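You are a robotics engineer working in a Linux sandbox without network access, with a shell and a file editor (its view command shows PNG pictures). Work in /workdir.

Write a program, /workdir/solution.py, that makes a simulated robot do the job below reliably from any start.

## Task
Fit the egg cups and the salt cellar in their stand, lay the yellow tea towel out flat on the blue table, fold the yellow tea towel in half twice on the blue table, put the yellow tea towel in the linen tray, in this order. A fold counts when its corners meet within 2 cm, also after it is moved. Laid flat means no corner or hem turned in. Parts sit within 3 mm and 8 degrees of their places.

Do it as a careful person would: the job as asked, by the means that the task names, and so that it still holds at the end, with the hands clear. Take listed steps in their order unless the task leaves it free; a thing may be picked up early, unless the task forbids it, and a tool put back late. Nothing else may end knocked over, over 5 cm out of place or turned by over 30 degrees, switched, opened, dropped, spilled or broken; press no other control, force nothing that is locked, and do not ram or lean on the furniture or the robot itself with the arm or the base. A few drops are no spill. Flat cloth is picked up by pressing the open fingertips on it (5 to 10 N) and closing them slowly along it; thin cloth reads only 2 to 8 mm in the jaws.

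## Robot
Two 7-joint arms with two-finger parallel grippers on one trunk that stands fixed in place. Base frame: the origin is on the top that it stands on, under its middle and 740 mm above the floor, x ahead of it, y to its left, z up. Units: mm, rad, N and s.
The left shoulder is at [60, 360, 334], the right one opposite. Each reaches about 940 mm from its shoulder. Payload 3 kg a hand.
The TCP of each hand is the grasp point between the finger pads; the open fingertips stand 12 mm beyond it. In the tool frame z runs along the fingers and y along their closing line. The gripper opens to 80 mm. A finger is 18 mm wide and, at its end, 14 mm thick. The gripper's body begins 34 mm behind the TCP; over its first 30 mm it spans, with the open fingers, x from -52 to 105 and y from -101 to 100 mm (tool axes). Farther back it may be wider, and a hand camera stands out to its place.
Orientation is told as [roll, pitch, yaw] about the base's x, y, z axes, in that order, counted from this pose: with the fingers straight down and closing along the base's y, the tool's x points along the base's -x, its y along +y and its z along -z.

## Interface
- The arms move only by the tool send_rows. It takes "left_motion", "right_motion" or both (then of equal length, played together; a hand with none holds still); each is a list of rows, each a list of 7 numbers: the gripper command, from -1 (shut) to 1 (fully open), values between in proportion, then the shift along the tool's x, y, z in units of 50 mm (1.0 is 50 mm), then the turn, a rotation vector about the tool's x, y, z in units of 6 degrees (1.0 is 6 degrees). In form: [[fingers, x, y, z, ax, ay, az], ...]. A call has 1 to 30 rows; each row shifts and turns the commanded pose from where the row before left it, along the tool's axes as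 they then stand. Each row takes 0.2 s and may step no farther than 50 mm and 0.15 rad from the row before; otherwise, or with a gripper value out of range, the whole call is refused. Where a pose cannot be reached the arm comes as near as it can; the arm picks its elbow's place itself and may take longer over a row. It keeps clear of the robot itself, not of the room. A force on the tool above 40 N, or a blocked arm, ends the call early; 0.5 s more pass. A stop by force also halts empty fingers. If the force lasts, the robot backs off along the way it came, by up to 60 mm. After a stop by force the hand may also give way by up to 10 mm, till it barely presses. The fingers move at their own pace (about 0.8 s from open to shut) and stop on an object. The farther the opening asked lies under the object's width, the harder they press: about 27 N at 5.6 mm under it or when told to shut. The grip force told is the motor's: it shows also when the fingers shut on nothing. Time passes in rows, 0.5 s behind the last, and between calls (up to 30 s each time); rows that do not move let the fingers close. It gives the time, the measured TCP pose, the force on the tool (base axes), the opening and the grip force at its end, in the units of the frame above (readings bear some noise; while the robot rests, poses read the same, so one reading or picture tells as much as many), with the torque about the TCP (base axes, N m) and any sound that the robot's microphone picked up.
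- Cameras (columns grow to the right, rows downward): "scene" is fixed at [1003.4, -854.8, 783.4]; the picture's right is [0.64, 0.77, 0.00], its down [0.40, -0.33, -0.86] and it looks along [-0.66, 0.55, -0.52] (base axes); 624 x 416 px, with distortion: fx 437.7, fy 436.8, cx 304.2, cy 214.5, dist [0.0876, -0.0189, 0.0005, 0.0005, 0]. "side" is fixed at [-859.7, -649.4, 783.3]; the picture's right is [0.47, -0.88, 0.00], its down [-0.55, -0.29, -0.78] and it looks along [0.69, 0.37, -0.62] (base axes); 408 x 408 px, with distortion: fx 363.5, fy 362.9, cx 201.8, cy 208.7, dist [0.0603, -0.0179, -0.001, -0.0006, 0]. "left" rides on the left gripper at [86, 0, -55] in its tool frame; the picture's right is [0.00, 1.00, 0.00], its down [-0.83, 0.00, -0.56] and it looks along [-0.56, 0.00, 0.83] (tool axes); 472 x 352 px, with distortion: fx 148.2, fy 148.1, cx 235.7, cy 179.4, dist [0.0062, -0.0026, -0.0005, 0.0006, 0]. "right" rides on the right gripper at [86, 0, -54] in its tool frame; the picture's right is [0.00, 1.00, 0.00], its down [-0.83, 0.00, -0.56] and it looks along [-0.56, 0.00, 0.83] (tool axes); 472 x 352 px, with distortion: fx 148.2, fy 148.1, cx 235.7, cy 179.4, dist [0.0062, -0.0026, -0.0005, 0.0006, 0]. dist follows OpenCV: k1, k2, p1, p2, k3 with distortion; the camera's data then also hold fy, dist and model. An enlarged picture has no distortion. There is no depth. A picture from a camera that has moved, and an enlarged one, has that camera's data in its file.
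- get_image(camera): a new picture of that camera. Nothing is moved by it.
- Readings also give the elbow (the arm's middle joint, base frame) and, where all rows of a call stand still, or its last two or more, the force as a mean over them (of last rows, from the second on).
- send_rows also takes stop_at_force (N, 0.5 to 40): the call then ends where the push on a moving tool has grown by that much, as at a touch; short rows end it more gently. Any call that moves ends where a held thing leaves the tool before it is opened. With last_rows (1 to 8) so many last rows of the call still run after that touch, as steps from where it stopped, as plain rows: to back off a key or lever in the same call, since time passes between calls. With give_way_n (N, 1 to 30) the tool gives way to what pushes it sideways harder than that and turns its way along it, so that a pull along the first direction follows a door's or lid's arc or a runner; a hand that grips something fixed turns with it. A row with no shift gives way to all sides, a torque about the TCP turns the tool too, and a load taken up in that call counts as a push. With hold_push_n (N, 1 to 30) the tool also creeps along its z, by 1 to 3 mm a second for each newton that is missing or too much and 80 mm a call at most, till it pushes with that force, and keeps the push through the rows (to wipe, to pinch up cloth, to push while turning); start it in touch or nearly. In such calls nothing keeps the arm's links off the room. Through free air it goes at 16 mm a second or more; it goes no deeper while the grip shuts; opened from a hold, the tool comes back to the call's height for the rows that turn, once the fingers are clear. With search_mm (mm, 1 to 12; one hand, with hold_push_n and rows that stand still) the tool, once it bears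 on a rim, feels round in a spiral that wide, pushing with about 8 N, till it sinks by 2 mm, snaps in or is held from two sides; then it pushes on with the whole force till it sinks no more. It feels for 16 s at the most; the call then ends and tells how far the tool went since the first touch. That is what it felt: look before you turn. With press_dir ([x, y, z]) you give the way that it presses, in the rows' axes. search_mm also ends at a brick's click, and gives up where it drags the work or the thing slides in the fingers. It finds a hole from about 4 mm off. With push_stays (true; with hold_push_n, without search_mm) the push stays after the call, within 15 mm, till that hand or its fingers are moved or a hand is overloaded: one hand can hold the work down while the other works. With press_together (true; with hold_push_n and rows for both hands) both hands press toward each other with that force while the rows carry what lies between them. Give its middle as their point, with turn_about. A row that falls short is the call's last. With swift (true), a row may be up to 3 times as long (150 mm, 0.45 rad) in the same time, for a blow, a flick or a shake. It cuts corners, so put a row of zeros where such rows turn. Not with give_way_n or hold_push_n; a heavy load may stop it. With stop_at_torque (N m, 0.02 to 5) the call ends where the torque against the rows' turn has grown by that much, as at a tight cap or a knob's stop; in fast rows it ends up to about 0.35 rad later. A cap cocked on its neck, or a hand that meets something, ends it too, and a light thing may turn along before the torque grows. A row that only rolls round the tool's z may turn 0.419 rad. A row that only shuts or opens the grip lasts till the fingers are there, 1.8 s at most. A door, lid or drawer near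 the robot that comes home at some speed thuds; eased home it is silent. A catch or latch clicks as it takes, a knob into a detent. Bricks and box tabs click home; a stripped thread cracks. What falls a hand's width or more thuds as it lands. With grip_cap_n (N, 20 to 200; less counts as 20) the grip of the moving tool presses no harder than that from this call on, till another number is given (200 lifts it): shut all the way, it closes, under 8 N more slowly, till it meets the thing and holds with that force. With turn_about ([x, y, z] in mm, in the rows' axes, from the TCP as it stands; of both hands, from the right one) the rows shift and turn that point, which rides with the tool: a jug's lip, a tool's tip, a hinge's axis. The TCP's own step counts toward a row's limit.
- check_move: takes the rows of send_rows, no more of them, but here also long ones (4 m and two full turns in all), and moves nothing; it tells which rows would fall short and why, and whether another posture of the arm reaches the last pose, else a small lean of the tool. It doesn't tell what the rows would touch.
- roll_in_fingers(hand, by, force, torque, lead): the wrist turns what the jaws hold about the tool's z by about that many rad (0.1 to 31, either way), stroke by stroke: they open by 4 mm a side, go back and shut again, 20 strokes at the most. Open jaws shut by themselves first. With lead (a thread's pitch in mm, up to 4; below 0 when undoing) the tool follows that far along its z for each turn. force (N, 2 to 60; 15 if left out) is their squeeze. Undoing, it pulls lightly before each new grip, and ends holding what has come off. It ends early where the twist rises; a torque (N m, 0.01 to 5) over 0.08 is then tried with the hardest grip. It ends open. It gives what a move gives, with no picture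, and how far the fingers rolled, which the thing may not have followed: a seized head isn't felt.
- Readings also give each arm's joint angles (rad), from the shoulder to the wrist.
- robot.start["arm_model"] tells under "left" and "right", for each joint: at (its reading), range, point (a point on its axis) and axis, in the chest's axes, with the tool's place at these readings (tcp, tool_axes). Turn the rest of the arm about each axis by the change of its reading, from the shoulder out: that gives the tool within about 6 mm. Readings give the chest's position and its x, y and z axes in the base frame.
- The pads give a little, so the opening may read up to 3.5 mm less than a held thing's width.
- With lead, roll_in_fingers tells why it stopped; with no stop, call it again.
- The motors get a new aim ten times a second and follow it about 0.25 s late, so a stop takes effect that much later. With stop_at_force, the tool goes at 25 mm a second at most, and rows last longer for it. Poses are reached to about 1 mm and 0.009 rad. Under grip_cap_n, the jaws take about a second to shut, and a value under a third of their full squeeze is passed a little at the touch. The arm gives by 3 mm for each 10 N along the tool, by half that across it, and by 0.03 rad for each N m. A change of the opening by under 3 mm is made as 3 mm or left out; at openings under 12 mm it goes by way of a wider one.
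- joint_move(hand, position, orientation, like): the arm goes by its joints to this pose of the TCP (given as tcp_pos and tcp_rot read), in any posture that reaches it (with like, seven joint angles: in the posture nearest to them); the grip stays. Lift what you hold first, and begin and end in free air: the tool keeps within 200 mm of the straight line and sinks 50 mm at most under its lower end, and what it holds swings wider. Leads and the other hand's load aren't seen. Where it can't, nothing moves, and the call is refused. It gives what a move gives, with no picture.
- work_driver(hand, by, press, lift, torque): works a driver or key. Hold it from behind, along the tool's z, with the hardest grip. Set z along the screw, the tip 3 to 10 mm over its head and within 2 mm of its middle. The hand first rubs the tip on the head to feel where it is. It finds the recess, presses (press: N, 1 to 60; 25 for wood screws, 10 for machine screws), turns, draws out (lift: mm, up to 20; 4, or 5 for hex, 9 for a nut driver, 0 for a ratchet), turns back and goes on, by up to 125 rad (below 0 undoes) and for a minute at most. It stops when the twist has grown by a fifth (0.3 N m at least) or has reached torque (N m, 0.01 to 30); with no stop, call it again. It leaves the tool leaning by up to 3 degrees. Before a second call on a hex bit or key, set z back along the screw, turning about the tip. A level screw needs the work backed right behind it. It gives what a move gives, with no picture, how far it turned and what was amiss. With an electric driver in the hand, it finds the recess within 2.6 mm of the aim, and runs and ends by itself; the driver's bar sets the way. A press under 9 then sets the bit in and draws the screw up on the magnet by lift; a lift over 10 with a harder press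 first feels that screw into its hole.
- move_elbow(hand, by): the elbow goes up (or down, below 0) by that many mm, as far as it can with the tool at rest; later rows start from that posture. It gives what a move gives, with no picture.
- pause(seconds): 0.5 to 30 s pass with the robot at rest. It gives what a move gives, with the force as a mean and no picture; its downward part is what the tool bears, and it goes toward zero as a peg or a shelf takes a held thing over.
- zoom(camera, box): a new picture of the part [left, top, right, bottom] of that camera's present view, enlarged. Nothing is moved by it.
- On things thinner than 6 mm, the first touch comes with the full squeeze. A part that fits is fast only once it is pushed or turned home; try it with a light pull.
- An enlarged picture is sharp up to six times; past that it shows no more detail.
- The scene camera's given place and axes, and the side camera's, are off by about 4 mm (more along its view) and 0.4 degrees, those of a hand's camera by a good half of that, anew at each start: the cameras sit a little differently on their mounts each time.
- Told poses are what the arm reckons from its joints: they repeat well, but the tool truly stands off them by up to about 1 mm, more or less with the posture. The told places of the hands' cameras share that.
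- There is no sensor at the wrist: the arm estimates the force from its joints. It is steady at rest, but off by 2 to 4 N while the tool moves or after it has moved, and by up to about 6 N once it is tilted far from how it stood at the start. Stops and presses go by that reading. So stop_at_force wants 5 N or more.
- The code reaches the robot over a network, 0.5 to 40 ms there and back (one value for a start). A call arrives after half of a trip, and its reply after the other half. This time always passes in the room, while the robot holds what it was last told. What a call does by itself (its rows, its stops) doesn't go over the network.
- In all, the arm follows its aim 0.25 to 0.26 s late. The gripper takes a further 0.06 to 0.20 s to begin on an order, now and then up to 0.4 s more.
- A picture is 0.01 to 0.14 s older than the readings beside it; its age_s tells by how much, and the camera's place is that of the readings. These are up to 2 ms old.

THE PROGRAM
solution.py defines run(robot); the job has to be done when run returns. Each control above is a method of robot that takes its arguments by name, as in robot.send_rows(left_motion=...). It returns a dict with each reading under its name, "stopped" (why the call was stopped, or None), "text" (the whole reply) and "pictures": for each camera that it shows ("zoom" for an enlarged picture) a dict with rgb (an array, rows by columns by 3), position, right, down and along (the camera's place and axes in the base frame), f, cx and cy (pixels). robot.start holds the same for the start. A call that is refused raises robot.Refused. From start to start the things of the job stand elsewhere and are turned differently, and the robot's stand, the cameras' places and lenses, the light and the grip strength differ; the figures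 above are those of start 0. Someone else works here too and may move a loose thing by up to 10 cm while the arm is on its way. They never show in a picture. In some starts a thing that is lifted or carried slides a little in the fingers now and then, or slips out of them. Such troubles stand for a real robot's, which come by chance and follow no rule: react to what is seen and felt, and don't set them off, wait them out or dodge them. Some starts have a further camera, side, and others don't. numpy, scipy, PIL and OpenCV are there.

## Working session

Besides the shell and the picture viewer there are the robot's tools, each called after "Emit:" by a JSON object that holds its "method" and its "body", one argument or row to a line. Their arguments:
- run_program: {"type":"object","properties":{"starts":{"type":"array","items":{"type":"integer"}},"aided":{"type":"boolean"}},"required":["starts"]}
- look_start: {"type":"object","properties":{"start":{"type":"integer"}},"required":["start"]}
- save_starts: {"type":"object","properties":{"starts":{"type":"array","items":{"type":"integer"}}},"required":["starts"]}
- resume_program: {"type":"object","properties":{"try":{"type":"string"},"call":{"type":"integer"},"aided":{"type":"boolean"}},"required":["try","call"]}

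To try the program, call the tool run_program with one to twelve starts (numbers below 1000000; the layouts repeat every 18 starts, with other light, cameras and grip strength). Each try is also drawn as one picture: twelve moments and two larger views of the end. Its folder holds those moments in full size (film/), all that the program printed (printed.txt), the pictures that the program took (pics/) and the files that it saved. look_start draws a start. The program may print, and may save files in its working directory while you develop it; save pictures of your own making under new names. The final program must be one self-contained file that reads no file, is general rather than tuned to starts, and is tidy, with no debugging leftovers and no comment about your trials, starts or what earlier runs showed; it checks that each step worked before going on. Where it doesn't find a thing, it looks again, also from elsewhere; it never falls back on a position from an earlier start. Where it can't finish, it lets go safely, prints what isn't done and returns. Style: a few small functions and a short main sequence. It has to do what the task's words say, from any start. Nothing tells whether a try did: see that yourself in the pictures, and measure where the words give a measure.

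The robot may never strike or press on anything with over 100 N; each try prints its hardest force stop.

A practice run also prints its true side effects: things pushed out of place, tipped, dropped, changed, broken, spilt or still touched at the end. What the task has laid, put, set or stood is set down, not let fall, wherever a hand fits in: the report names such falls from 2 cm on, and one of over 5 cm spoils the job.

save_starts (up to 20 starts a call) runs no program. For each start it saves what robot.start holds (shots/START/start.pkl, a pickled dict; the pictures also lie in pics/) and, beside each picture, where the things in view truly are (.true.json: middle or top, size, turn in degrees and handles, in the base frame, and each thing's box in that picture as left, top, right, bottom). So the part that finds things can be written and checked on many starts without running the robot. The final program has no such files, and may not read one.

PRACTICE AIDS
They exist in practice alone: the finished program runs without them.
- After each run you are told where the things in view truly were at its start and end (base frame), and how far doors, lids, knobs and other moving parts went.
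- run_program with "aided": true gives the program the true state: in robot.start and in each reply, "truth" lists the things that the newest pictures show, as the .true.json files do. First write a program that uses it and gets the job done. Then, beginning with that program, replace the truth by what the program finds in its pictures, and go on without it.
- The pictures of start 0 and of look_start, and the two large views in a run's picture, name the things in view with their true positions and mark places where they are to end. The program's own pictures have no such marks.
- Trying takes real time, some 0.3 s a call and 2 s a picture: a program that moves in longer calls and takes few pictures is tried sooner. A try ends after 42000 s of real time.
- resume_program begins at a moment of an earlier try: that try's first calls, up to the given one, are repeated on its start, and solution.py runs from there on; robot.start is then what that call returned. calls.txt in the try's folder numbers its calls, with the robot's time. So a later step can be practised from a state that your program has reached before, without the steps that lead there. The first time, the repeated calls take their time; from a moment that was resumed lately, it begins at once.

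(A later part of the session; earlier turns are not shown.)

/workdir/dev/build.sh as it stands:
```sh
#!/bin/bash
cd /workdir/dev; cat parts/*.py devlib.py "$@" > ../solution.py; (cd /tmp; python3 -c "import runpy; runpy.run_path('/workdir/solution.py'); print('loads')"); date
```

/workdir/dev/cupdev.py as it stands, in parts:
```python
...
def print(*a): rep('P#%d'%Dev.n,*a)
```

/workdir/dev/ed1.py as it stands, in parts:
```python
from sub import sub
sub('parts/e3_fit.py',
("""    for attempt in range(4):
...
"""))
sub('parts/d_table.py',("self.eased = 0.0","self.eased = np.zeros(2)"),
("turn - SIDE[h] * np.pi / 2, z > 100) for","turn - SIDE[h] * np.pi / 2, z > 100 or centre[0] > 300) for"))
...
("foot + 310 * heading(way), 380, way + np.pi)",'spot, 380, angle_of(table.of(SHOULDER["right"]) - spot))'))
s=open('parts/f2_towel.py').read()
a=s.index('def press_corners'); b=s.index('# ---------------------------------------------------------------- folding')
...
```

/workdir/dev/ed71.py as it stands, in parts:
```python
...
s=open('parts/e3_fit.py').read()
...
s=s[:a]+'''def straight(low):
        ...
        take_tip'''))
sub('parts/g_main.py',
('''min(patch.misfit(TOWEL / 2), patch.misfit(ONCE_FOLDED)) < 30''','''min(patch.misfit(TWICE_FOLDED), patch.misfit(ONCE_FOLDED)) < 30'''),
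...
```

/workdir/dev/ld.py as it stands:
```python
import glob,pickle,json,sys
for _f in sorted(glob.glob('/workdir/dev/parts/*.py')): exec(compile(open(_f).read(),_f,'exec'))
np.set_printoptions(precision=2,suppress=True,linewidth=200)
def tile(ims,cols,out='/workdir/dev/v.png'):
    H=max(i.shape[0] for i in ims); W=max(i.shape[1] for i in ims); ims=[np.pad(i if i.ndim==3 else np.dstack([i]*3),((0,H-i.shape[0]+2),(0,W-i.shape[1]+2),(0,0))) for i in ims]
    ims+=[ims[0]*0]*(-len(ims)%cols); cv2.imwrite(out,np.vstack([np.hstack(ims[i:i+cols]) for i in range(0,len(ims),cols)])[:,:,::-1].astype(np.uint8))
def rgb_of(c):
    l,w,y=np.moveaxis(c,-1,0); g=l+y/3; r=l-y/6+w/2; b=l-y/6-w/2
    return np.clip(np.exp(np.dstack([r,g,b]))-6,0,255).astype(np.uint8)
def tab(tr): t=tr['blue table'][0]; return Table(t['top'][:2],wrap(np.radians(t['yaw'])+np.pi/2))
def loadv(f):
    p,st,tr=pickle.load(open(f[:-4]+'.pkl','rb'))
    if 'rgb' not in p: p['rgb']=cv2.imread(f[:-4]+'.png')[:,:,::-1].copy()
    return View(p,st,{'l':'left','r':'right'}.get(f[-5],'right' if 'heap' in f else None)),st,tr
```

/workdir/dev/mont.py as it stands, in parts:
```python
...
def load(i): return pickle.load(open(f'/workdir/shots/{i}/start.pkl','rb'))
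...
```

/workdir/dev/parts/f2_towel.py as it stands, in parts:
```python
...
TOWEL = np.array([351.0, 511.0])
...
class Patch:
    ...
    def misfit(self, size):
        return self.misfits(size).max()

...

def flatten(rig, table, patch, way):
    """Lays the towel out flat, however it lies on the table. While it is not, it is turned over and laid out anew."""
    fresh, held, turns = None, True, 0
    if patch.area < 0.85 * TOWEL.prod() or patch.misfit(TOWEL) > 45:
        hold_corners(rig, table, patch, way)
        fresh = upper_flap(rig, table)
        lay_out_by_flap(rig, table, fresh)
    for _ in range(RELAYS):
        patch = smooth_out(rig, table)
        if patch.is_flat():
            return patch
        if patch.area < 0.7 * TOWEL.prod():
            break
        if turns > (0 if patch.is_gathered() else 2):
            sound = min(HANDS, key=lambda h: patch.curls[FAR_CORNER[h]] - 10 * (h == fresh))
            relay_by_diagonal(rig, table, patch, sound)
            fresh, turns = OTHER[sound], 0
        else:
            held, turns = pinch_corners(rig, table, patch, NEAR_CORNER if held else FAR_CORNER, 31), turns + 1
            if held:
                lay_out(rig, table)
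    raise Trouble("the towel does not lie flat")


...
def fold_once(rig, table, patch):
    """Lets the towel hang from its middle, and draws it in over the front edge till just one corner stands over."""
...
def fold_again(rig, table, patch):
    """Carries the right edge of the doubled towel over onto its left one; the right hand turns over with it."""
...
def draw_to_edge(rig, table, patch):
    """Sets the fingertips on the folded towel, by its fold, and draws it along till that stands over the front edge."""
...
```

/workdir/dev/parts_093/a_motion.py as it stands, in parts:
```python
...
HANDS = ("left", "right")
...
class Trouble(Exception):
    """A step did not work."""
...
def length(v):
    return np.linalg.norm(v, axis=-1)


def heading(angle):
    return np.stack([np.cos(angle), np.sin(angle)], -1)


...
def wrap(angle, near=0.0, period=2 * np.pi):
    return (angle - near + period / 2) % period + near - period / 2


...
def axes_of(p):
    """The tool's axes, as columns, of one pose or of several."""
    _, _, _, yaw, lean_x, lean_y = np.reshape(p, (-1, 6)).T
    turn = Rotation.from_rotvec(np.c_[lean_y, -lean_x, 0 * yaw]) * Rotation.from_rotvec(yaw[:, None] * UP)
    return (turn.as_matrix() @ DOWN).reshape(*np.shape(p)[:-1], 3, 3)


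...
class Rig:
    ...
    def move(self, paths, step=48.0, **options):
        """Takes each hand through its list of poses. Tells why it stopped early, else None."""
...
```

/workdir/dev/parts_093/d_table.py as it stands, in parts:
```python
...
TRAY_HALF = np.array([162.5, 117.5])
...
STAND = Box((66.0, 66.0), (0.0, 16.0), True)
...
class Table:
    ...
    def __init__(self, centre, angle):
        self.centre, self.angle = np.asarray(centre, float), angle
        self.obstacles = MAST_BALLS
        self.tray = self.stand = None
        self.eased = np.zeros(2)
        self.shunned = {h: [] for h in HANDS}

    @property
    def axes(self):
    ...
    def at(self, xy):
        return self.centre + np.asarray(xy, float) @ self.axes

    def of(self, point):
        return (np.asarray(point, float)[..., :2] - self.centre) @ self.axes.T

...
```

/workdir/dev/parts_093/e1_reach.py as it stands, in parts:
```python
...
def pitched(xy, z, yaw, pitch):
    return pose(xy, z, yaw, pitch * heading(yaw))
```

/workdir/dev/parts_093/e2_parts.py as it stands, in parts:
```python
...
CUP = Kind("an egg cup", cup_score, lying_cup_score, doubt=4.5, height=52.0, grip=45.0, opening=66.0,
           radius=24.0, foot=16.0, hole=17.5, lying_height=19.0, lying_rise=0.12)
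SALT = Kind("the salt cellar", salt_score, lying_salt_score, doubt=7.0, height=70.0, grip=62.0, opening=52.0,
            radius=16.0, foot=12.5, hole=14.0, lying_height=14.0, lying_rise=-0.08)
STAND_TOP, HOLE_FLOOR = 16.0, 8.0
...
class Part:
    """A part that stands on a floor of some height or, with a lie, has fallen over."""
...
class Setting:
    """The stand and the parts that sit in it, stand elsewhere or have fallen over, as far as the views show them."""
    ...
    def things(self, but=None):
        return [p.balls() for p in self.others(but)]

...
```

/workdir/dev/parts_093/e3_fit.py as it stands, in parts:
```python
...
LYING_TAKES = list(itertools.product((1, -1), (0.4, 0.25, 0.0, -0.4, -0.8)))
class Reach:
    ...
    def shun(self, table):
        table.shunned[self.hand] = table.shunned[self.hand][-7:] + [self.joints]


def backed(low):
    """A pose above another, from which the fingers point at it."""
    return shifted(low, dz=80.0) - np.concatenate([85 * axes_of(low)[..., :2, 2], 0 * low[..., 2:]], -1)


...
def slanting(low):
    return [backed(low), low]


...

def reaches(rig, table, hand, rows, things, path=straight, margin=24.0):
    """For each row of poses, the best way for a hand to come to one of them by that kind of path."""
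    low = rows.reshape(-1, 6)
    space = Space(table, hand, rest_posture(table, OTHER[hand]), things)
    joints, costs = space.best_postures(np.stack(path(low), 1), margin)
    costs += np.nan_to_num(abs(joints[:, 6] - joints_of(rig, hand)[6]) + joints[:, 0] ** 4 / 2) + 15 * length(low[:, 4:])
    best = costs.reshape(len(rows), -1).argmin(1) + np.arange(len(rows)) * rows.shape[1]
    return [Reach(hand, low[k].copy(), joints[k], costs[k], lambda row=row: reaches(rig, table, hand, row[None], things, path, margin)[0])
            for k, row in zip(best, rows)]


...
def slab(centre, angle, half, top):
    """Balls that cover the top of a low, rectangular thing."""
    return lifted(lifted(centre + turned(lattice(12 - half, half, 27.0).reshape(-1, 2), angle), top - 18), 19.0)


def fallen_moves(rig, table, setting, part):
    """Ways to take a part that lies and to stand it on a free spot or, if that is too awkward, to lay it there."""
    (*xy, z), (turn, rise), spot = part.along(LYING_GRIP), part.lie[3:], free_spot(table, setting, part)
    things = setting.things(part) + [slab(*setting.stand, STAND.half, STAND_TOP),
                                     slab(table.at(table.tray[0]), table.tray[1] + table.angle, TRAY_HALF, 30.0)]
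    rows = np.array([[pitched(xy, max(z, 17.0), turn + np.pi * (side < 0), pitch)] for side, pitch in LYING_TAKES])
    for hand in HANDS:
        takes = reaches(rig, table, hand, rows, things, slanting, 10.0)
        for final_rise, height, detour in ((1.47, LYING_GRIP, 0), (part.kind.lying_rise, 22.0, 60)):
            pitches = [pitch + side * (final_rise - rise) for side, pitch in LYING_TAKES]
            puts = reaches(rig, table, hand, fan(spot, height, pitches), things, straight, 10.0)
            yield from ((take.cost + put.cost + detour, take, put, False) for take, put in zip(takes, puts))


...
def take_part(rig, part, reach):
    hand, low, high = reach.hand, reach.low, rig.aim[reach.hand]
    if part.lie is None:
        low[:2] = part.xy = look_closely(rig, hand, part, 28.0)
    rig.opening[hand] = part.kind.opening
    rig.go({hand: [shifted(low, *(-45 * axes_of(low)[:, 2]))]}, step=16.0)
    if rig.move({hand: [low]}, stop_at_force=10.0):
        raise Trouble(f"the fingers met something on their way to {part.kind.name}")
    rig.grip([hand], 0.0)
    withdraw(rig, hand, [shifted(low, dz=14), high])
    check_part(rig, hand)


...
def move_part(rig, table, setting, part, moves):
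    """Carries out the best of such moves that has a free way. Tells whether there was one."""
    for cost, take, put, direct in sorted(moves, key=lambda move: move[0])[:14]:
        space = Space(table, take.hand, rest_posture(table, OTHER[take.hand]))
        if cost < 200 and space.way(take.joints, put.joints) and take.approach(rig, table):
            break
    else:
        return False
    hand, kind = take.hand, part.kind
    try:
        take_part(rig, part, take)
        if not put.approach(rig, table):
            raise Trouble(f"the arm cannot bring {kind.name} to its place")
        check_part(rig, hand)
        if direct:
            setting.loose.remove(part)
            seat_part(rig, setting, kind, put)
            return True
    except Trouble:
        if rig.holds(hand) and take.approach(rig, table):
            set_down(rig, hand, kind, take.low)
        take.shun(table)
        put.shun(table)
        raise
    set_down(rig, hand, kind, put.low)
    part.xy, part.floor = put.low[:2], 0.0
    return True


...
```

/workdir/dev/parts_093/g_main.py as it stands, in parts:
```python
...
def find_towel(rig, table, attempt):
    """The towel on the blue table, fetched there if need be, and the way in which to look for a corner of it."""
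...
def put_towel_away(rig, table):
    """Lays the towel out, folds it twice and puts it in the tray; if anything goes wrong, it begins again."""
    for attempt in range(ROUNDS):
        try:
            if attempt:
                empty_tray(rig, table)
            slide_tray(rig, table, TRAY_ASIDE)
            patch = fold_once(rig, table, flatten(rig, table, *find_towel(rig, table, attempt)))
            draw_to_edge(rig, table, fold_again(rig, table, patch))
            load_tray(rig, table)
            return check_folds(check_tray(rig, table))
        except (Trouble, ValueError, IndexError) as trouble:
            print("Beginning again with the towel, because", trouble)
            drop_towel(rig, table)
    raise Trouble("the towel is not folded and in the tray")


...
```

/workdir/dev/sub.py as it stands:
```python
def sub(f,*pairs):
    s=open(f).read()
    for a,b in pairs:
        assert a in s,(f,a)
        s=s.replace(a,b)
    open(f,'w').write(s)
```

```bash
cd /workdir/dev; python3 - <<'E'
from sub import sub
sub('parts/d_table.py',('''        self.shunned = {h: [] for h in HANDS}
''','''        self.shunned = {h: [] for h in HANDS}
        self.failed_takes = np.zeros((0, 6))
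'''))
sub('parts/e3_fit.py',
('''    return [backed(low), low]
''','''    return [backed(low), low - np.pad(25 * axes_of(low)[..., 2], ((0, 0), (0, 3))), low]
'''),
('''    best = costs.reshape(len(rows), -1)''','''    alike = abs(wrap(low[:, None] - table.failed_takes, 0, np.array([1e4, 1e4, 1e4, 2 * np.pi, 9, 9]))) < [12, 12, 5, 0.2, 0.1, 0.1]
    costs += 70 * alike.all(-1).sum(-1) + 1.5 * (low[:, 2] - low[:, 2].min())
    best = costs.reshape(len(rows), -1)'''),
('''    things = setting.things(part) + [slab(*setting.stand, STAND.half, STAND_TOP),
                                     slab(table.at(table.tray[0]), table.tray[1] + table.angle, TRAY_HALF, 30.0)]
    rows = np.array([[pitched(xy, max(z, 17.0), turn + np.pi * (side < 0), pitch)] for side, pitch in LYING_TAKES])
''','''    things = [balls + [0, 0, 6, 4] for balls in setting.things(part)]
    things += [slab(*setting.stand, STAND.half, STAND_TOP), slab(table.at(table.tray[0]), table.tray[1] + table.angle, TRAY_HALF, 30.0)]
    rows = np.array([[pitched(xy, height, turn + np.pi * (side < 0), pitch) for height in (max(z, 17.0), z + 9)]
                     for side, pitch in LYING_TAKES])
'''),
('''        take.shun(table)
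        put.shun(table)
''','''        table.failed_takes = np.vstack([table.failed_takes[-5:], take.low])
        take.shun(table)
        put.shun(table)
'''))
E
grep -E 'lie cup|options|no move' ../runs/093_start240/log.txt | sed 's/np.float64//g' | cut -c1-200;  ./lg.sh 093 240 22 27 "" 170;  ./lg.sh 093 247 610 730 q 250 | grep -E 'REP|stopped|^>> [a-o,r]|#67[0-6]|#72[0-4]|#61[4-9]' | cut -c1-330
```

```text
options [('r', (0.4), (0.4), 6, 6, True), ('r', (0.2), (0.2), 3, 18, True), ('r', (0.2), (0.2), 4, 19, True), ('r', (0.4), (0.4), 6, 7, False), ('r', (0.2), (0.2), 3, 15, False), ('r', (0.4), (0.4), 9
REP lie cup [326,-439] 0.81 err [7,1,-2] h4 rise 16/7
REP lie cup [326,-439] 0.81 err [7,1,-2] h4 rise 16/7
options [('r', (0.8), (0.4), 121, 11, False), ('r', (0.2), (0.9), 119, 15, False), ('r', (0.4), (0.8), 122, 13, False), ('r', (0.0), (1.2), 113, 23, False), ('r', (0.0), (0.2), 108, 4, False), ('r', (
REP lie cup [327,-439] 0.80 err [7,2,-2] h5 rise 17/7
REP lie cup [327,-439] 0.80 err [7,2,-2] h5 rise 17/7
options [('r', (0.2), (0.9), 110, 15, False), ('r', (0.4), (0.8), 113, 13, False), ('r', (0.0), (1.2), 103, 23, False), ('r', (0.8), (0.4), 114, 13, False), ('r', (0.0), (0.2), 99, 4, False), ('r', (0
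REP lie cup [327,-439] 0.80 err [7,2,-2] h6 rise 18/7
REP lie cup [327,-439] 0.80 err [7,2,-1] h7 rise 19/7
options [('r', (0.8), (0.3), 106, 12, False), ('r', (0.4), (0.7), 104, 14, False), ('r', (0.2), (0.9), 103, 17, False), ('r', (0.0), (1.1), 98, 24, False), ('r', (0.0), (0.2), 90, 5, False), ('r', (0.
REP lie cup [326,-439] 0.79 err [7,1,-2] h5 rise 17/7
REP lie cup [326,-439] 0.79 err [7,1,-2] h6 rise 17/7
options [('r', (0.4), (0.8), 95, 15, False), ('r', (0.2), (0.9), 94, 17, False), ('r', (0.0), (1.2), 90, 23, False), ('r', (0.8), (0.4), 99, 14, False), ('r', (0.0), (0.2), 81, 4, False), ('r', (0.4),
REP lie cup [316,-439] 0.92 err [-4,2,0] h4 rise 1/7
REP lie cup [316,-439] 0.92 err [-4,2,0] h4 rise 2/7
options [('r', (0.8), (0.6), 209, 13, False), ('r', (0.4), (1.0), 214, 22, False), ('r', (0.2), (1.2), 217, 26, False), ('r', (0.2), (0.3), 197, 8, False), ('r', (0.0), (0.1), 201, 9, False), ('r', (0
REP no move [316,-439]
options [('r', (0.4), (0.4), 19, 11, True), ('r', (0.2), (0.2), 14, 17, True), ('r', (0.2), (0.2), 13, 20, True), ('r', (0.6), (0.6), 12, 14, False), ('r', (0.2), (0.2), 14, 14, False), ('r', (0.2), (
options [('r', (0.4), (0.4), 9, 8, True), ('r', (0.2), (0.2), 13, 20, True), ('r', (0.2), (0.2), 14, 23, True), ('l', (0.0), (0.0), 2, 1, False), ('l', (0.2), (0.2), 5, 5, False), ('l', (0.2), (0.2), 
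options [('r', (0.2), (0.2), 18, 4, True), ('r', (0.2), (0.2), 21, 4, True), ('r', (0.4), (0.4), 24, 7, True), ('r', (0.0), (0.0), 40, 0, True), ('r', (0.6), (0.6), 12, 16, False), ('r', (0.2), (0.2),
options [('r', (0.2), (0.2), 5, 19, True), ('r', (0.2), (0.2), 5, 22, True), ('r', (0.4), (0.4), 8, 22, True), ('l', (0.0), (0.0), 1, 1, False), ('r', (0.2), (0.2), 5, 6, False), ('r', (0.2), (0.2), 5
REP lie cup [316,-436] 0.91 err [-3,4,-4] h3 rise 7/7
REP lie cup [317,-436] 0.91 err [-3,4,-3] h3 rise 7/7
options [('r', (0.8), (0.5), 225, 10, False), ('r', (0.4), (0.9), 228, 20, False), ('r', (0.2), (1.1), 231, 23, False), ('r', (0.0), (0.0), 207, 1, False), ('r', (0.2), (0.2), 213, 6, False), ('r', (0
REP no move [317,-436]
#22 s07_pick_up_fallen_r
REP lie cup [326,-439] 0.81 err [7,1,-2] h4 rise 16/7
REP lie cup [326,-439] 0.81 err [7,1,-2] h4 rise 16/7
>> move_part
options [('r', np.float64(0.8), np.float64(0.4), 121, 11, False), ('r', np.float64(0.2), np.float64(0.9), 119, 15, False), ('r', np.float64(0.4), np.float64(0.8), 122, 13
#23 J r [388 -393 101 36 -36 -27] F[-1,0,0] w79.6/0.1 
>> take_part
#25 r [365 -409 53 36 -37 -27] F[-2,-1,1] w65.5/0.0 
#26 r [345 -424 30 36 -37 -27] F[1,-1,3] w65.5/0.0 stopped in row 1 (right hand): the force on the tool changed by as much as was asked; the 
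REP P#26 Looking again, because the fingers met something on their way to an egg cup
#27 r [345 -424 30 36 -37 -27] F[1,-1,3] w65.5/0.4 
#614 l [31 327 17 -87 0.5 27] F[2,-1,-2] w50.0/0.1 q[0.2,0.25,0.45,2.9,-1.02,0.57,0.14] r [46 -83 17 92 2.0 -16] F[1,1,1] w50.0/0.0 q[0.26,0.25,0.35,2.87,-1.11,0.38,0.11] 
#615 l [31 326 16 -87 0.5 27] F[2,-1,-2] w50.0/0.1 q[0.21,0.26,0.45,2.89,-1.03,0.57,0.15] r [47 -84 16 92 1.9 -16] F[2,-1,10] w50.0/0.1 q[0.26,0.26,0.35,2.87,-1.12,0.38,0.11] 
#616 l [31 326 16 -87 0.5 27] F[2,-1,-1] w50.0/0.2 q[0.21,0.26,0.45,2.89,-1.03,0.57,0.15] r [47 -83 16 92 1.8 -16] F[2,1,1] w50.0/0.1 q[0.26,0.26,0.35,2.87,-1.11,0.38,0.11] 
#617 l [31 326 16 -87 0.5 27] F[2,-1,-1] w50.0/0.1 q[0.21,0.26,0.45,2.89,-1.03,0.57,0.15] r [46 -84 16 92 1.6 -16] F[1,0,6] w50.0/0.1 q[0.26,0.26,0.35,2.87,-1.12,0.38,0.11] 
#618 l [31 326 16 -87 0.5 27] F[2,-1,0] w44.0/0.0 q[0.21,0.26,0.45,2.89,-1.03,0.57,0.15] r [46 -84 17 92 1.0 -16] F[2,0,4] w44.0/0.1 q[0.24,0.26,0.36,2.87,-1.09,0.37,0.07] stopped in row 1 (right hand): the force on the tool passed its limit at 57 N 
REP !57 N  #618 pinch_corners
#619 l [31 326 16 -87 0.5 26] F[1,0,-1] w44.0/0.1 q[0.21,0.26,0.45,2.89,-1.03,0.57,0.15] r [45 -83 16 92 0.5 -16] F[0,1,2] w44.0/0.1 q[0.24,0.26,0.36,2.87,-1.08,0.37,0.06] stopped in row 2 (right hand): the force on the tool passed its limit at 79 N 
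REP !79 N  #619 pinch_corners
#620 l [31 326 16 -87 0.5 26] F[0,-1,-1] w39.2/0.4 q[0.21,0.26,0.45,2.89,-1.03,0.57,0.15] r [45 -83 16 92 0.5 -15] F[1,0,3] w28.9/0.0 q[0.24,0.26,0.36,2.87,-1.08,0.37,0.06] stopped in row 1 (right hand): the force on the tool passed its limit at 48 N
REP !48 N  #620 pinch_corners
REP pcor l2.2/25 rX
REP pcor rX
REP pcor r2.2/20
>> lay_out
#657 l [200 313 390 -90 -0.2 0.3] F[0,-5,-2] w2.2/25 q[0.31,-0.56,0.09,2.46,0.04,1.24,-1.21] r [199 -114 391 90 0.0 0.4] F[-1,5,1] w2.2/20 q[0.25,-0.58,0.12,2.47,0.07,1.24,-1.25] stopped in row 3 (right hand): the force on the tool changed by as much
REP span 427
REP out
REP F#666 z[13,-47,-111,10] off[7,38,34,10] tip[6,6,11,10] m4 
#670 l [23 273 55 -90 0.0 15] F[-1,-1,-2] w0.0/17 q[0.55,0.03,0.27,2.99,-0.53,0.38,-0.23] r [19 -192 48 89 0.0 -37] F[2,-1,1] w0.0/18 q[0.44,0.05,0.2,3.04,-0.89,0.69,-0.06]  ('right hand out of reach, approached as far as the arm can', 'row 3 (row 3:
#671 l [23 273 55 -90 0.0 15] F[-1,-1,-2] w0.0/18 q[0.55,0.03,0.27,2.98,-0.53,0.38,-0.23] r [19 -192 48 89 0.1 -37] F[2,-1,1] w0.0/18 q[0.44,0.05,0.2,3.03,-0.89,0.69,-0.06]  ('right hand out of reach, approached as far as the arm can', 'row 1 (row 1:
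#672 l [22 272 55 -89 -0.1 15] F[0,-1,-2] w0.0/18 q[0.55,0.03,0.27,2.99,-0.52,0.38,-0.23] r [19 -192 48 89 0.1 -37] F[2,-1,1] w0.0/18 q[0.44,0.05,0.2,3.03,-0.89,0.69,-0.06]  ('right hand out of reach, approached as far as the arm can', 'row 1 (row 1:
#673 l [22 272 56 -89 -0.3 15] F[-1,-2,-2] w0.0/17 q[0.56,0.02,0.27,2.98,-0.51,0.39,-0.24] r [19 -192 48 89 0.1 -37] F[2,-1,1] w0.0/18 q[0.44,0.05,0.2,3.03,-0.89,0.69,-0.06]  ('right hand out of reach, approached as far as the arm can', 'row 1 (row 1
#674 l [23 273 55 -90 0.2 15] F[0,-2,-2] w0.0/18 q[0.55,0.02,0.27,2.99,-0.54,0.37,-0.23] r [19 -192 48 89 0.1 -37] F[2,-1,1] w0.0/18 q[0.44,0.05,0.2,3.03,-0.89,0.69,-0.06]  ('right hand out of reach, approached as far as the arm can', 'row 1 (row 1: 
#675 l [22 272 55 -89 -0.1 15] F[0,-1,-3] w0.0/18 q[0.55,0.03,0.27,2.98,-0.52,0.39,-0.23] r [19 -192 48 89 0.1 -37] F[2,-1,1] w0.0/18 q[0.44,0.05,0.2,3.03,-0.89,0.69,-0.06]  ('right hand out of reach, approached as far as the arm can', 'row 1 (row 1:
#676 l [22 272 55 -89 0.1 15] F[0,-2,-3] w0.0/18 q[0.55,0.02,0.27,2.99,-0.53,0.38,-0.23] r [19 -192 48 89 0.1 -37] F[2,-1,1] w0.0/18 q[0.44,0.05,0.2,3.03,-0.89,0.69,-0.06]  ('right hand out of reach, approached as far as the arm can', 'row 1 (row 1: 
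REP P#676 Beginning again with the towel, because a hand cannot get to its place
>> drop_towel
>> empty_tray
REP tray #692 [173,511,0]
REP F#698 z[12,13,1,5] off[7,3,3,2] tip[8,4,9,2] m5 
>> flatten
REP F#701 z[12,13,1,5] off[7,3,3,2] tip[8,4,5,2] m5 
REP ramp
REP ramp
REP F#719 z[12,13,1,5] off[7,5,3,2] tip[8,4,7,2] m5 
#720 l [25 255 130 -89 -0.0 17] F[0,1,-2] w40.0/0.1 q[0.47,-0.31,0.55,2.96,-0.01,0.7,-0.57] r [33 -182 130 90 0.8 -50] F[1,1,2] w40.0/0.1 q[0.23,-0.22,0.67,2.97,-0.48,1.09,-0.35] 
#721 l [25 255 100 -89 -0.0 17] F[0,-2,0] w50.0/0.1 q[0.39,-0.17,0.59,2.96,-0.13,0.58,-0.47] r [32 -182 100 90 0.5 -47] F[3,0,1] w50.0/0.1 q[0.17,-0.1,0.65,2.98,-0.59,0.98,-0.26] 
#722 move_elbo t 1174 l [25 255 100 -89 -0.0 17] F[0,-2,0] w50.0/0.1 q[0.39,-0.17,0.59,2.96,-0.13,0.58,-0.47] 
#723 move_elbo t 1175 r [32 -182 100 90 0.5 -47] F[3,0,1] w50.0/0.1 q[0.17,-0.1,0.65,2.98,-0.59,0.98,-0.26] 
#724 l [26 256 90 -89 0.1 16] F[0,-1,-1] w50.0/0.0 q[0.36,-0.13,0.6,2.97,-0.18,0.52,-0.44] r [32 -182 91 90 0.6 -45] F[2,2,1] w50.0/0.0 q[0.15,-0.08,0.64,2.98,-0.63,0.93,-0.23] stopped in row 2 (right hand): the arm was blocked (arm near the robot's 
REP P#724 Beginning again with the towel, because stopped in row 2 (right hand): the arm was blocked (arm near the robot's body); the commanded pose is now the measured one
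>> drop_towel
>> empty_tray
```

```bash
cd /workdir/dev; python3 - <<'E'
from sub import sub
sub('parts/e3_fit.py',
('''pitched(xy, height, turn + np.pi * (side < 0), pitch) for height in (max(z, 17.0), z + 9)]''','''pitched(xy, max(z, least), turn + np.pi * (side < 0), pitch) for least in (17.0, STAND_TOP + 15)]'''),
('''    if rig.move({hand: [low]}, stop_at_force=10.0):
        raise Trouble(f"the fingers''','''    if rig.move({hand: [low]}, stop_at_force=10.0) and rig.aim[hand][2] > low[2] + 5:
        raise Trouble(f"the fingers'''),
('''    alike = abs(wrap(low[:, None] - table.failed_takes, 0, np.array([1e4, 1e4, 1e4, 2 * np.pi, 9, 9]))) < [12, 12, 5, 0.2, 0.1, 0.1]
    costs += 70 * alike.all(-1).sum(-1) + 1.5 * (low[:, 2] - low[:, 2].min())
''','''    costs += 1.5 * (low[:, 2] - low[:, 2].min()) + 70 * sum(alike(low, failed) for failed in table.failed_takes[-6:])
'''),
('''def reaches(''','''def alike(poses, other):
    return (length((poses - other)[:, :3]) < 9) & (abs(axes_of(poses) - axes_of(other)).max((1, 2)) < 0.1)


def reaches('''),
('''        table.failed_takes = np.vstack([table.failed_takes[-5:], take.low])
''','''        table.failed_takes.append(take.low)
'''))
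sub('parts/d_table.py',('np.zeros((0, 6))','[]'))
sub('parts/f2_towel.py',
('''def flatten(rig, table, patch, way):''','''def flatten(rig, table, patch, way, from_scratch):'''),
('''    if patch.area < 0.85 * TOWEL.prod() or patch.misfit(TOWEL) > 45:''','''    if from_scratch or patch.area < 0.85 * TOWEL.prod() or patch.misfit(TOWEL) > 45:'''))
sub('parts/g_main.py',
('''            patch = fold_once(rig, table, flatten(rig, table, *find_towel(rig, table, attempt)))
            draw_to_edge(rig, table, fold_again(rig, table, patch))
''','''            patch = flatten(rig, table, *find_towel(rig, table, attempt), from_scratch=attempt % 2 == 0)
            patch = fold_again(rig, table, fold_once(rig, table, patch))
            draw_to_edge(rig, table, patch)
'''))
E
cat clothdev.py m1.py; cat mock.py | head -80
```

```text
def true_tray(T):
    if 'linen tray inside' not in Dev.truth: return np.r_[T.tray]
    t=Dev.truth['linen tray inside'][0]; return np.r_[T.of(t['top']),wrap(np.radians(t["yaw"])-T.angle+np.pi/2,T.tray[1] if T.tray else 0.7,np.pi)]
def sizes(p): c=p.corners; return S([length(c[i]-c[i-1]) for i in range(4)])
def w_survey(p,rig,T,hands=HANDS,*a,**k):
    c=tc()
    if len(hands)<2: return
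    if p.area>.62*TOWEL.prod():
        k=[np.argmin(length(c[:,:2]-x)) for x in p.corners]; log('corners',S(c))
        rep('F#%d'%Dev.n,'z'+S(c[k,2]),'off'+S(length(c[k,:2]-p.corners)),'tip'+S(length(p.tips-p.corners)),'m%d'%p.misfit(TOWEL),'FLAT'*bool(p.is_flat()))
    else: rep('sv#%d'%Dev.n,'A%.2f'%(p.area/TOWEL.prod()),*([sizes(p),'m%d'%min(p.misfit(TWICE_FOLDED),p.misfit(ONCE_FOLDED))] if 'fold' in Dev.tag or 'load' in Dev.tag else []))
watch('survey',w_survey)
watch('pinch',lambda r,rig,T,spots,*a,**k: rep('p'+Dev.tag.replace('pinch_','')[:3],*['%s%s/%d'%(h[0],rig.width(h),rig.state[h+'_grip_force']) if rig.width(h)>1.2 else h[0]+'X' for h in spots]))
watch('stretch',lambda r,*a: rep('span',int(r)))
_pt=pinch_tip
def pinch_tip(rig,T,h,p,tip,*a):
    log('tip',S(tip)); rep('e%d a%d'%(length(tc()[:,:2]-tip).min(),np.degrees(p.angles[length(p.edge-tip).argmin()]))); return _pt(rig,T,h,p,tip,*a)
watch('pinch_tip'); watch('stroke',lambda r,*a: rep('ramp' if len(a)<6 else 'in')); watch('lay_out',lambda *a: rep('out'))
watch('see_tray',lambda r,rig,T: log('tray',S(np.r_[T.tray]*[1,1,57.3]),'err',F1((np.r_[T.tray]-true_tray(T))*[1,1,57.3])))
watch('slide_tray',lambda r,rig,T,*a: rep('tray #%d'%Dev.n,S(true_tray(T)*[1,1,57.3])))
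watch('check_cameras',lambda r,rig,T: rep('cam',*[F1(rig.camera_error[h]) for h in HANDS]))
def w_pm(rig,T,p):
    c=tc()[:,:2]; m=[(c[i]+c[i-1])/2 for i in range(4)]; log('mid err',F1(nearest(np.array(m),p.near)-p.near),F1(nearest(np.array(m),p.far)-p.far)); return _pm(rig,T,p)
_pm=pinch_middle; pinch_middle=w_pm
def close_ups(rig,T,tag):
    old=Dev.tag; Dev.tag=tag; c=tc()
    m=c.mean(0)[:2]; h=min(HANDS,key=lambda h: length(T.of(rig.aim[h])-m))
    if rig.aim[h][2]>200: look(rig,h,square(T.at(m),50,8))
    Dev.tag=old
_fo=fold_once
def fold_once(rig,T,p):
    try: return _fo(rig,T,p)
    finally: rep('FOLD1',S(sorted(eval(gaps()))[:2])); log(S(tc()))
watch('load_tray',lambda r,rig,T: (snap(rig,'loaded',T.tray[0],0,220),0))
for n in 'fetch_towel hold_corners upper_flap lay_out_by_flap pinch_corners pinch_middle take_right_edge hang_over_edge grip_edge fold_once fold_again drop_towel'.split(): watch(n)
_rd=relay_by_diagonal
def relay_by_diagonal(rig,T,p,s): rep('DIAG',s[0]); return _rd(rig,T,p,s)
watch('relay_by_diagonal')
watch('flatten',lambda r,rig,*a: snap(rig,'flat'))
_ft=find_table
def find_table(rig): Dev.table=_ft(rig); return Dev.table
def see_tray(rig,T): hover(rig,T,'left',np.maximum(T.tray[0],(120,0)),350,-np.pi/2)
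def P(c,s,a=0):
    g=lattice((-160,-330),(374,560),2.); return Patch(g,inside(g,np.array(c),a,np.array(s)/2)>0,np.zeros(g.shape[:2]+(3,)))
@guarded
def run(robot):
    global towel_on_table
    rig=Rig(robot); T=find_table(rig); T.stand=true_stand(); home=np.r_[T.tray]; rep(S(home*[1,1,57.3])); rest(rig,T,'left')
    slide_tray(rig,T,TRAY_ASIDE); towel_on_table=lambda *a: P((190,100),(350,505)); p=survey(rig,T)
    if VAR:
        globals()["towel_in"]=lambda *a: p; globals()["stretch"]=lambda rig,T,m: m
        rest(rig,T,'left'); fetch_towel(rig,T); survey(rig,T); hold_corners(rig,T,p,(1,.25)); lay_out_by_flap(rig,T,upper_flap(rig,T)); survey(rig,T); relay_by_diagonal(rig,T,p,'left'); survey(rig,T); relay_by_diagonal(rig,T,p,'right'); survey(rig,T)
        pinch_corners(rig,T,p,FAR_CORNER,31); lay_out(rig,T); pinch_corners(rig,T,survey(rig,T),NEAR_CORNER,31); lay_out(rig,T); survey(rig,T)
    check_cameras(rig,T); stroke(rig,T,P((265,100),(350,505)),NEAR_CORNER,30,NEAR_HEM); survey(rig,T); stroke(rig,T,p,FAR_CORNER,6); stroke(rig,T,p,NEAR_CORNER,6); survey(rig,T)
    y=max(T.of(holes_of(T.stand,CUP))[:,1].max()+292,-10); rep('y',y); T.obstacles=np.vstack([T.obstacles]+[Part(CUP,h,8.).balls() for h in holes_of(T.stand,CUP)])
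    towel_on_table=lambda *a: P((255,y+15),(256,355),.11); p=fold_once(rig,T,p)
    towel_on_table=lambda *a: P((243,y+103),(256,180),.11); p=fold_again(rig,T,p); draw_to_edge(rig,T,p); towel_on_table=lambda *a: P((280,y+105),(256,180),.13)
    load_tray(rig,T); slide_tray(rig,T,(160.,280.,home[2]),home); rest(rig,T,'left')
import sys,os,shutil,pickle,numpy as np,cv2
sys.path.insert(0,'/workdir/dev'); import util
from scipy.spatial.transform import Rotation as R
i=int(sys.argv[1]); d='/tmp/mock_start%d'%i; shutil.rmtree(d,ignore_errors=True); os.makedirs(d); os.chdir(d)
G={}; exec(compile(open('/workdir/solution.py').read(),'solution.py','exec'),G)
class Robot:
    class Refused(Exception): pass
    def __init__(s):
        s.start=util.load(i%18); s.truth=s.start['truth']=util.truth(i%18); s.st={k:v for k,v in s.start.items() if k not in('pictures','arm_model')}; s.st['text']=''; s.st['stopped']=None
        t=[x for x in s.truth if x['name']=='blue table'][0]; s.T=G['Table'](t['top'][:2],G['wrap'](np.radians(t['yaw'])+np.pi/2)); s.worst=0
    def ax(s,h): return R.from_euler('xyz',s.st[h+'_tcp_rot']).as_matrix()@G['DOWN']
    def put(s,h,p,A):
        s.st[h+'_tcp_pos']=list(p); s.st[h+'_tcp_rot']=list(R.from_matrix(A@G['DOWN']).as_euler('xyz'))
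        lean=G['unit'](A[:2,2])*np.arctan2(np.hypot(*A[:2,2]),-A[2,2]); tw=G['axes_of'](G['pose']((0,0),0,0,lean)).T@A; P=np.r_[p,np.arctan2(tw[0,1],tw[0,0]),lean]
        Q=G['postures'](h,P,np.linspace(-3.6,2.05,400)); Q=Q[((Q>G['JOINT_LOW'])&(Q<G['JOINT_HIGH'])).all(1)]
        if not len(Q): print('UNREACHABLE',G['Dev'].n,G['Dev'].tag,h,s.T.of(p).round(),P[2:].round(2)); return
        q=Q[np.argmin(((Q-s.st[h+'_joint angles'])**2).sum(1)+.02*Q[:,2]**2)]; s.st[h+'_joint angles']=list(q); s.st[h+'_elbow']=list(G['arm_balls'](h,q)[5:7,:3].mean(0))
    def send_rows(s,**k):
        n=0
        for j in range(30):
            for h in G['HANDS']:
                rows=k.get(h+'_motion',[]); assert len(rows)<=30; n=max(n,len(rows))
                if j<len(rows):
                    r=rows[j]; A=s.ax(h); assert np.linalg.norm(r[1:4])<=1.0001 and np.linalg.norm(r[4:])*np.radians(6)<=.1501 and abs(r[0])<=1,r
                    s.put(h,s.st[h+'_tcp_pos']+A@r[1:4]*50,A@R.from_rotvec(np.array(r[4:])*np.radians(6)).as_matrix()); s.st[h+'_width']=max(2.5,(r[0]+1)*40); s.st[h+'_grip_force']=25.*(r[0]==-1)
            if j<n:
                g=G['gap'](*[G['arm_balls'](h,s.st[h+'_joint angles']) for h in G['HANDS']]); m=min(G['gap'](G['arm_balls'](h,s.st[h+'_joint angles']),G['MAST_BALLS']) for h in G['HANDS'])
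                if min(g,m)<10 and j%3==0: 
                    a,b=[G['arm_balls'](h,s.st[h+'_joint angles']) for h in G['HANDS']]; D=np.linalg.norm(a[:,None,:3]-b[None,:,:3],axis=-1)-a[:,None,3]-b[None,:,3]; u,v=np.unravel_index(D.argmin(),D.shape)
                    print('CLOSE',G['Dev'].n,G['Dev'].tag,int(g),int(m),u,v,*[G['S'](np.r_[s.T.of(x),x[2]]) for x in(a[u],b[v],s.st['left_tcp_pos'],s.st['right_tcp_pos'])],np.round(s.st['left_joint angles'],1),np.round(s.st['right_joint angles'],1))
        s.st['t']=round(s.st['t']+.2*n+.5,1); return dict(s.st)
    def joint_move(s,hand,position,orientation,like=None):
        s.st[hand+"_joint angles"]=like
        s.put(hand,np.array(position),R.from_euler("xyz",orientation).as_matrix()@G["DOWN"]); s.st[hand+"_joint angles"]=like; return dict(s.st)
    def move_elbow(s,**k): return dict(s.st)
    pause=move_elbow
    def check_move(s,**k): return {'text':'ok'}
    def zoom(s,camera,box): return {'pictures':{'zoom':s.get_image(camera)['pictures'][camera]},'truth':s.truth}
    def get_image(s,camera):
        p=dict(s.start['pictures'][camera])
        if camera in G['HANDS']:
            A=s.ax(camera); p['position']=s.st[camera+'_tcp_pos']+A@G['CAMERA_PLACE']; p['right'],p['down'],p['along']=G['CAMERA_AXES']@A.T
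            x,y=np.meshgrid((np.arange(472)-p['cx'])/p['f'],(np.arange(352)-p['cy'])/p['f']); ray=x[...,None]*p['right']+y[...,None]*p['down']+p['along']
            X=s.T.of(p['position']-ray*p['position'][2]/np.minimum(ray[...,2:],-1e-3)); im=np.zeros((352,472,3),np.uint8); im[:]=(130,150,170); im[X[...,1]<-640]=(220,170,120)
            im[(abs(X-[190,100])<[175,252]).all(-1)|(abs(X-[0,-800])<[70,100]).all(-1)]=(230,200,70); p['rgb']=im
        return {'pictures':{camera:p},'truth':s.truth}
r=Robot(); G['run'](r); print('t',r.st['t']); os.system('tail -%s rep.txt; grep -A25 Traceback log.txt'%(sys.argv[2] if len(sys.argv)>2 else 5))
```

```bash
cd /workdir/dev; cat > t91.py <<'E'
from ld import *
import time
class R: pass
for d,f,lie in (('093_start240','s07_pick_up_fallen_r',(326,-439,20,36,16)),('093_start240','s07_pick_up_fallen_r',(316,-439,19,36,2)),('093_start250','s13_pick_up_fallen_r',(121,-339,22,48,7)),('093_start250','s55_pick_up_fallen_r',(123,-339,22,48,9))):
    p,st,tr=pickle.load(open('/workdir/runs/%s/%s.pkl'%(d,f),'rb')); T=tab(tr); t=tr['linen tray inside'][0]; T.tray=(T.of(t['top']),wrap(np.radians(t["yaw"])-T.angle+np.pi/2,.7,np.pi))
    rig=R(); rig.state=st; s=Setting.__new__(Setting); t=tr['egg cup stand'][0]; s.stand=np.array(t['centre'][:2]),np.radians(t['yaw'])
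    L=np.r_[T.at(lie[:2]),lie[2],np.radians(lie[3])+T.angle,np.radians(lie[4])]; part=Part(CUP,L[:2],lie=L); s.fallen=[part]; s.seated=[]
    s.loose=[Part(k,np.array(t['centre'][:2]),8.*(length(np.array(t['centre'][:2])-s.stand[0])<70)) for k,n in((CUP,'banded egg cup'),(SALT,'blue salt cellar')) for t in tr[n] if length(np.array(t['centre'][:2])-L[:2])>25]
    print([T.of(p.xy).round() for p in s.loose]); t0=time.time()
    for rnd in range(2):
        M=sorted(fallen_moves(rig,T,s,part),key=lambda m:m[0])
        print(d,[(t.hand[0],int(t.low[2]),int(np.degrees(t.low[3]-T.angle)),round(float(t.low[4:]@heading(t.low[3])),2),round(float(p.low[4:]@heading(p.low[3])),1),int(min(c,999))) for c,t,p,_ in M[:5]],time.time()-t0)
        T.failed_takes.append(M[0][1].low)
E
python3 t91.py; ./build.sh cupdev.py clothdev.py m1.py; for s in 26 18 21; do python3 mock.py $s 2 | cut -c1-150 | awk '{k=$1" "$2" "$3} k!=p{print} {p=k}'; done
```

```text
[array([ 180., -197.]), array([ 112., -405.]), array([ -43., -497.]), array([282., -42.])]
093_start240 [('r', 31, 36, -0.8, 0.4, 65), ('r', 31, 216, 0.4, -0.8, 69), ('r', 31, 216, 0.25, -0.9, 71), ('r', 31, 216, 0.0, -1.2, 74), ('r', 31, 36, 0.0, -0.2, 106)] 2.262782096862793
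093_start240 [('r', 31, 216, 0.4, -0.8, 69), ('r', 31, 216, 0.25, -0.9, 71), ('r', 31, 216, 0.0, -1.2, 74), ('r', 31, 36, 0.0, -0.2, 106), ('r', 31, 216, 0.0, 0.2, 114)] 3.96443772315979
[array([ 180., -197.]), array([ 112., -405.]), array([ -43., -497.]), array([282., -42.])]
093_start240 [('r', 31, 36, -0.8, 0.6, 76), ('r', 31, 216, 0.4, -1.0, 82), ('r', 31, 216, 0.25, -1.2, 86), ('r', 31, 36, 0.0, 0.1, 117), ('r', 31, 216, 0.0, -0.1, 118)] 1.3738055229187012
093_start240 [('r', 31, 216, 0.4, -1.0, 82), ('r', 31, 216, 0.25, -1.2, 86), ('r', 31, 36, 0.0, 0.1, 117), ('r', 31, 216, 0.0, -0.1, 118), ('r', 31, 36, -0.4, -0.3, 123)] 2.5590431690216064
[array([ 201., -174.]), array([ 213., -254.]), array([  73., -512.]), array([  23., -383.])]
093_start250 [('r', 24, 48, 0.0, -0.0, 82), ('r', 24, 228, -0.4, -0.4, 87), ('r', 31, 228, 0.0, 0.0, 126), ('r', 24, 48, 0.25, 0.2, 127), ('r', 31, 228, -0.8, -0.8, 129)] 1.8012163639068604
093_start250 [('r', 24, 228, -0.4, -0.4, 87), ('r', 31, 228, 0.0, 0.0, 126), ('r', 24, 48, 0.25, 0.2, 127), ('r', 31, 228, -0.8, -0.8, 129), ('r', 24, 48, 0.0, -0.0, 152)] 3.507201671600342
[array([ 237., -458.]), array([ 196., -389.]), array([ 264., -348.]), array([ 251., -403.])]
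093_start250 [('r', 31, 48, -0.8, 0.5, 153), ('l', 31, 48, -0.8, 0.5, 155), ('r', 31, 48, -0.8, -0.8, 218), ('l', 31, 48, -0.8, -0.8, 224), ('r', 31, 48, 0.0, -0.0, 301)] 1.9464857578277588
093_start250 [('r', 31, 48, -0.8, 0.5, 223), ('l', 31, 48, -0.8, 0.5, 225), ('r', 31, 48, -0.8, -0.8, 288), ('l', 31, 48, -0.8, -0.8, 294), ('r', 31, 48, 0.0, -0.0, 301)] 3.835932731628418
loads
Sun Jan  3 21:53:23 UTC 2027
ptak l2.5/25
tray #542 [103,309,-8]
t 677.1
ptak l2.5/25
tray #544 [44,366,-6]
CLOSE 40 fetch_towel 57 -3 5 11 [-195,33,637] [-47,5,560] [136,384,400] [59,53,353] [0.2 0.1 -0.1 1.7 0.0 1.3 -2.3] [-0.9 -1.1 1.4 1.8 1.1 1.6 -0.1]
CLOSE 41 fetch_towel 57 -20 0 10 [-282,-60,334] [-129,-75,337] [136,384,400] [29,45,102] [0.2 0.1 -0.1 1.7 0.0 1.3 -2.3] [-0.9 -1.3 1.8 2.0 1.4 1.3 -0
CLOSE 42 fetch_towel 63 -17 0 10 [-282,-60,334] [-130,-70,287] [136,384,400] [29,45,45] [0.2 0.1 -0.1 1.7 0.0 1.3 -2.3] [-0.9 -1.3 1.9 2.0 1.5 1.2 -0.
CLOSE 43 fetch_towel 46 -36 0 10 [-282,-60,334] [-148,-79,288] [136,384,400] [6,45,53] [0.2 0.1 -0.1 1.7 0.0 1.3 -2.3] [-0.9 -1.4 1.8 2.0 1.5 1.3 -0.1
CLOSE 44 fetch_towel 28 -28 0 10 [-282,-60,334] [-161,-88,335] [136,384,400] [-16,45,95] [0.2 0.1 -0.1 1.7 0.0 1.3 -2.3] [-0.9 -1.2 1.8 2.0 1.3 1.2 -0
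CLOSE 45  63 -29 0 10 [-280,-58,334] [-138,-105,390] [144,375,386] [13,23,154] [0.1 0.1 -0.0 1.8 0.0 1.2 -2.3] [-0.8 -1.1 1.7 2.1 1.3 1.3 -0.1]
CLOSE 45  166 -12 10 13 [80,175,589] [103,-44,469] [170,347,343] [103,-44,227] [0.3 0.2 -0.2 1.8 0.0 1.1 -2.2] [-0.6 -1.1 1.4 2.3 1.2 1.4 -0.4]
t 701.4
ptak l2.5/25
tray #547 [49,377,-6]
CLOSE 42 fetch_towel 32 -11 5 11 [-161,-7,642] [-42,-13,560] [135,373,400] [60,42,353] [-0.1 0.1 0.1 1.8 -0.0 1.3 -2.4] [-1.0 -1.3 1.3 1.6 1.3 1.8 -0.
CLOSE 43 fetch_towel 6 -25 0 10 [-216,-95,334] [-114,-106,330] [135,373,400] [30,33,102] [-0.1 0.1 0.1 1.8 -0.0 1.3 -2.4] [-1.0 -1.4 1.8 1.8 1.4 1.3 0
CLOSE 44 fetch_towel 18 -28 0 10 [-216,-95,334] [-112,-102,285] [135,373,400] [30,33,45] [-0.1 0.1 0.1 1.8 -0.0 1.3 -2.4] [-1.0 -1.4 1.9 1.8 1.4 1.2 0
CLOSE 45 fetch_towel 2 -23 0 10 [-216,-95,334] [-129,-110,289] [135,373,400] [7,33,53] [-0.1 0.1 0.1 1.8 -0.0 1.3 -2.4] [-1.0 -1.4 1.9 1.8 1.4 1.3 0.1
CLOSE 46 fetch_towel -21 -24 0 10 [-216,-95,334] [-147,-118,320] [135,373,400] [-15,33,95] [-0.1 0.1 0.1 1.8 -0.0 1.3 -2.4] [-0.9 -1.4 1.7 1.7 1.5 1.4
CLOSE 47  7 -42 0 10 [-220,-100,334] [-128,-131,368] [144,364,386] [15,11,154] [-0.1 0.1 0.1 1.8 -0.0 1.2 -2.4] [-0.8 -1.4 1.6 1.9 1.4 1.5 -0.0]
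CLOSE 47  89 -56 0 10 [-214,-92,334] [-66,-162,421] [169,336,343] [105,-55,227] [-0.2 0.1 0.3 1.9 -0.0 1.1 -2.3] [-0.8 -1.5 1.4 2.2 1.4 1.7 -0.4]
CLOSE 47  177 -30 5 11 [-147,-2,636] [79,-130,507] [195,308,300] [194,-122,300] [-0.2 0.2 0.4 2.0 -0.1 1.0 -2.2] [-0.8 -1.5 1.2 2.3 1.2 1.8 -0.8]
t 690.9
```

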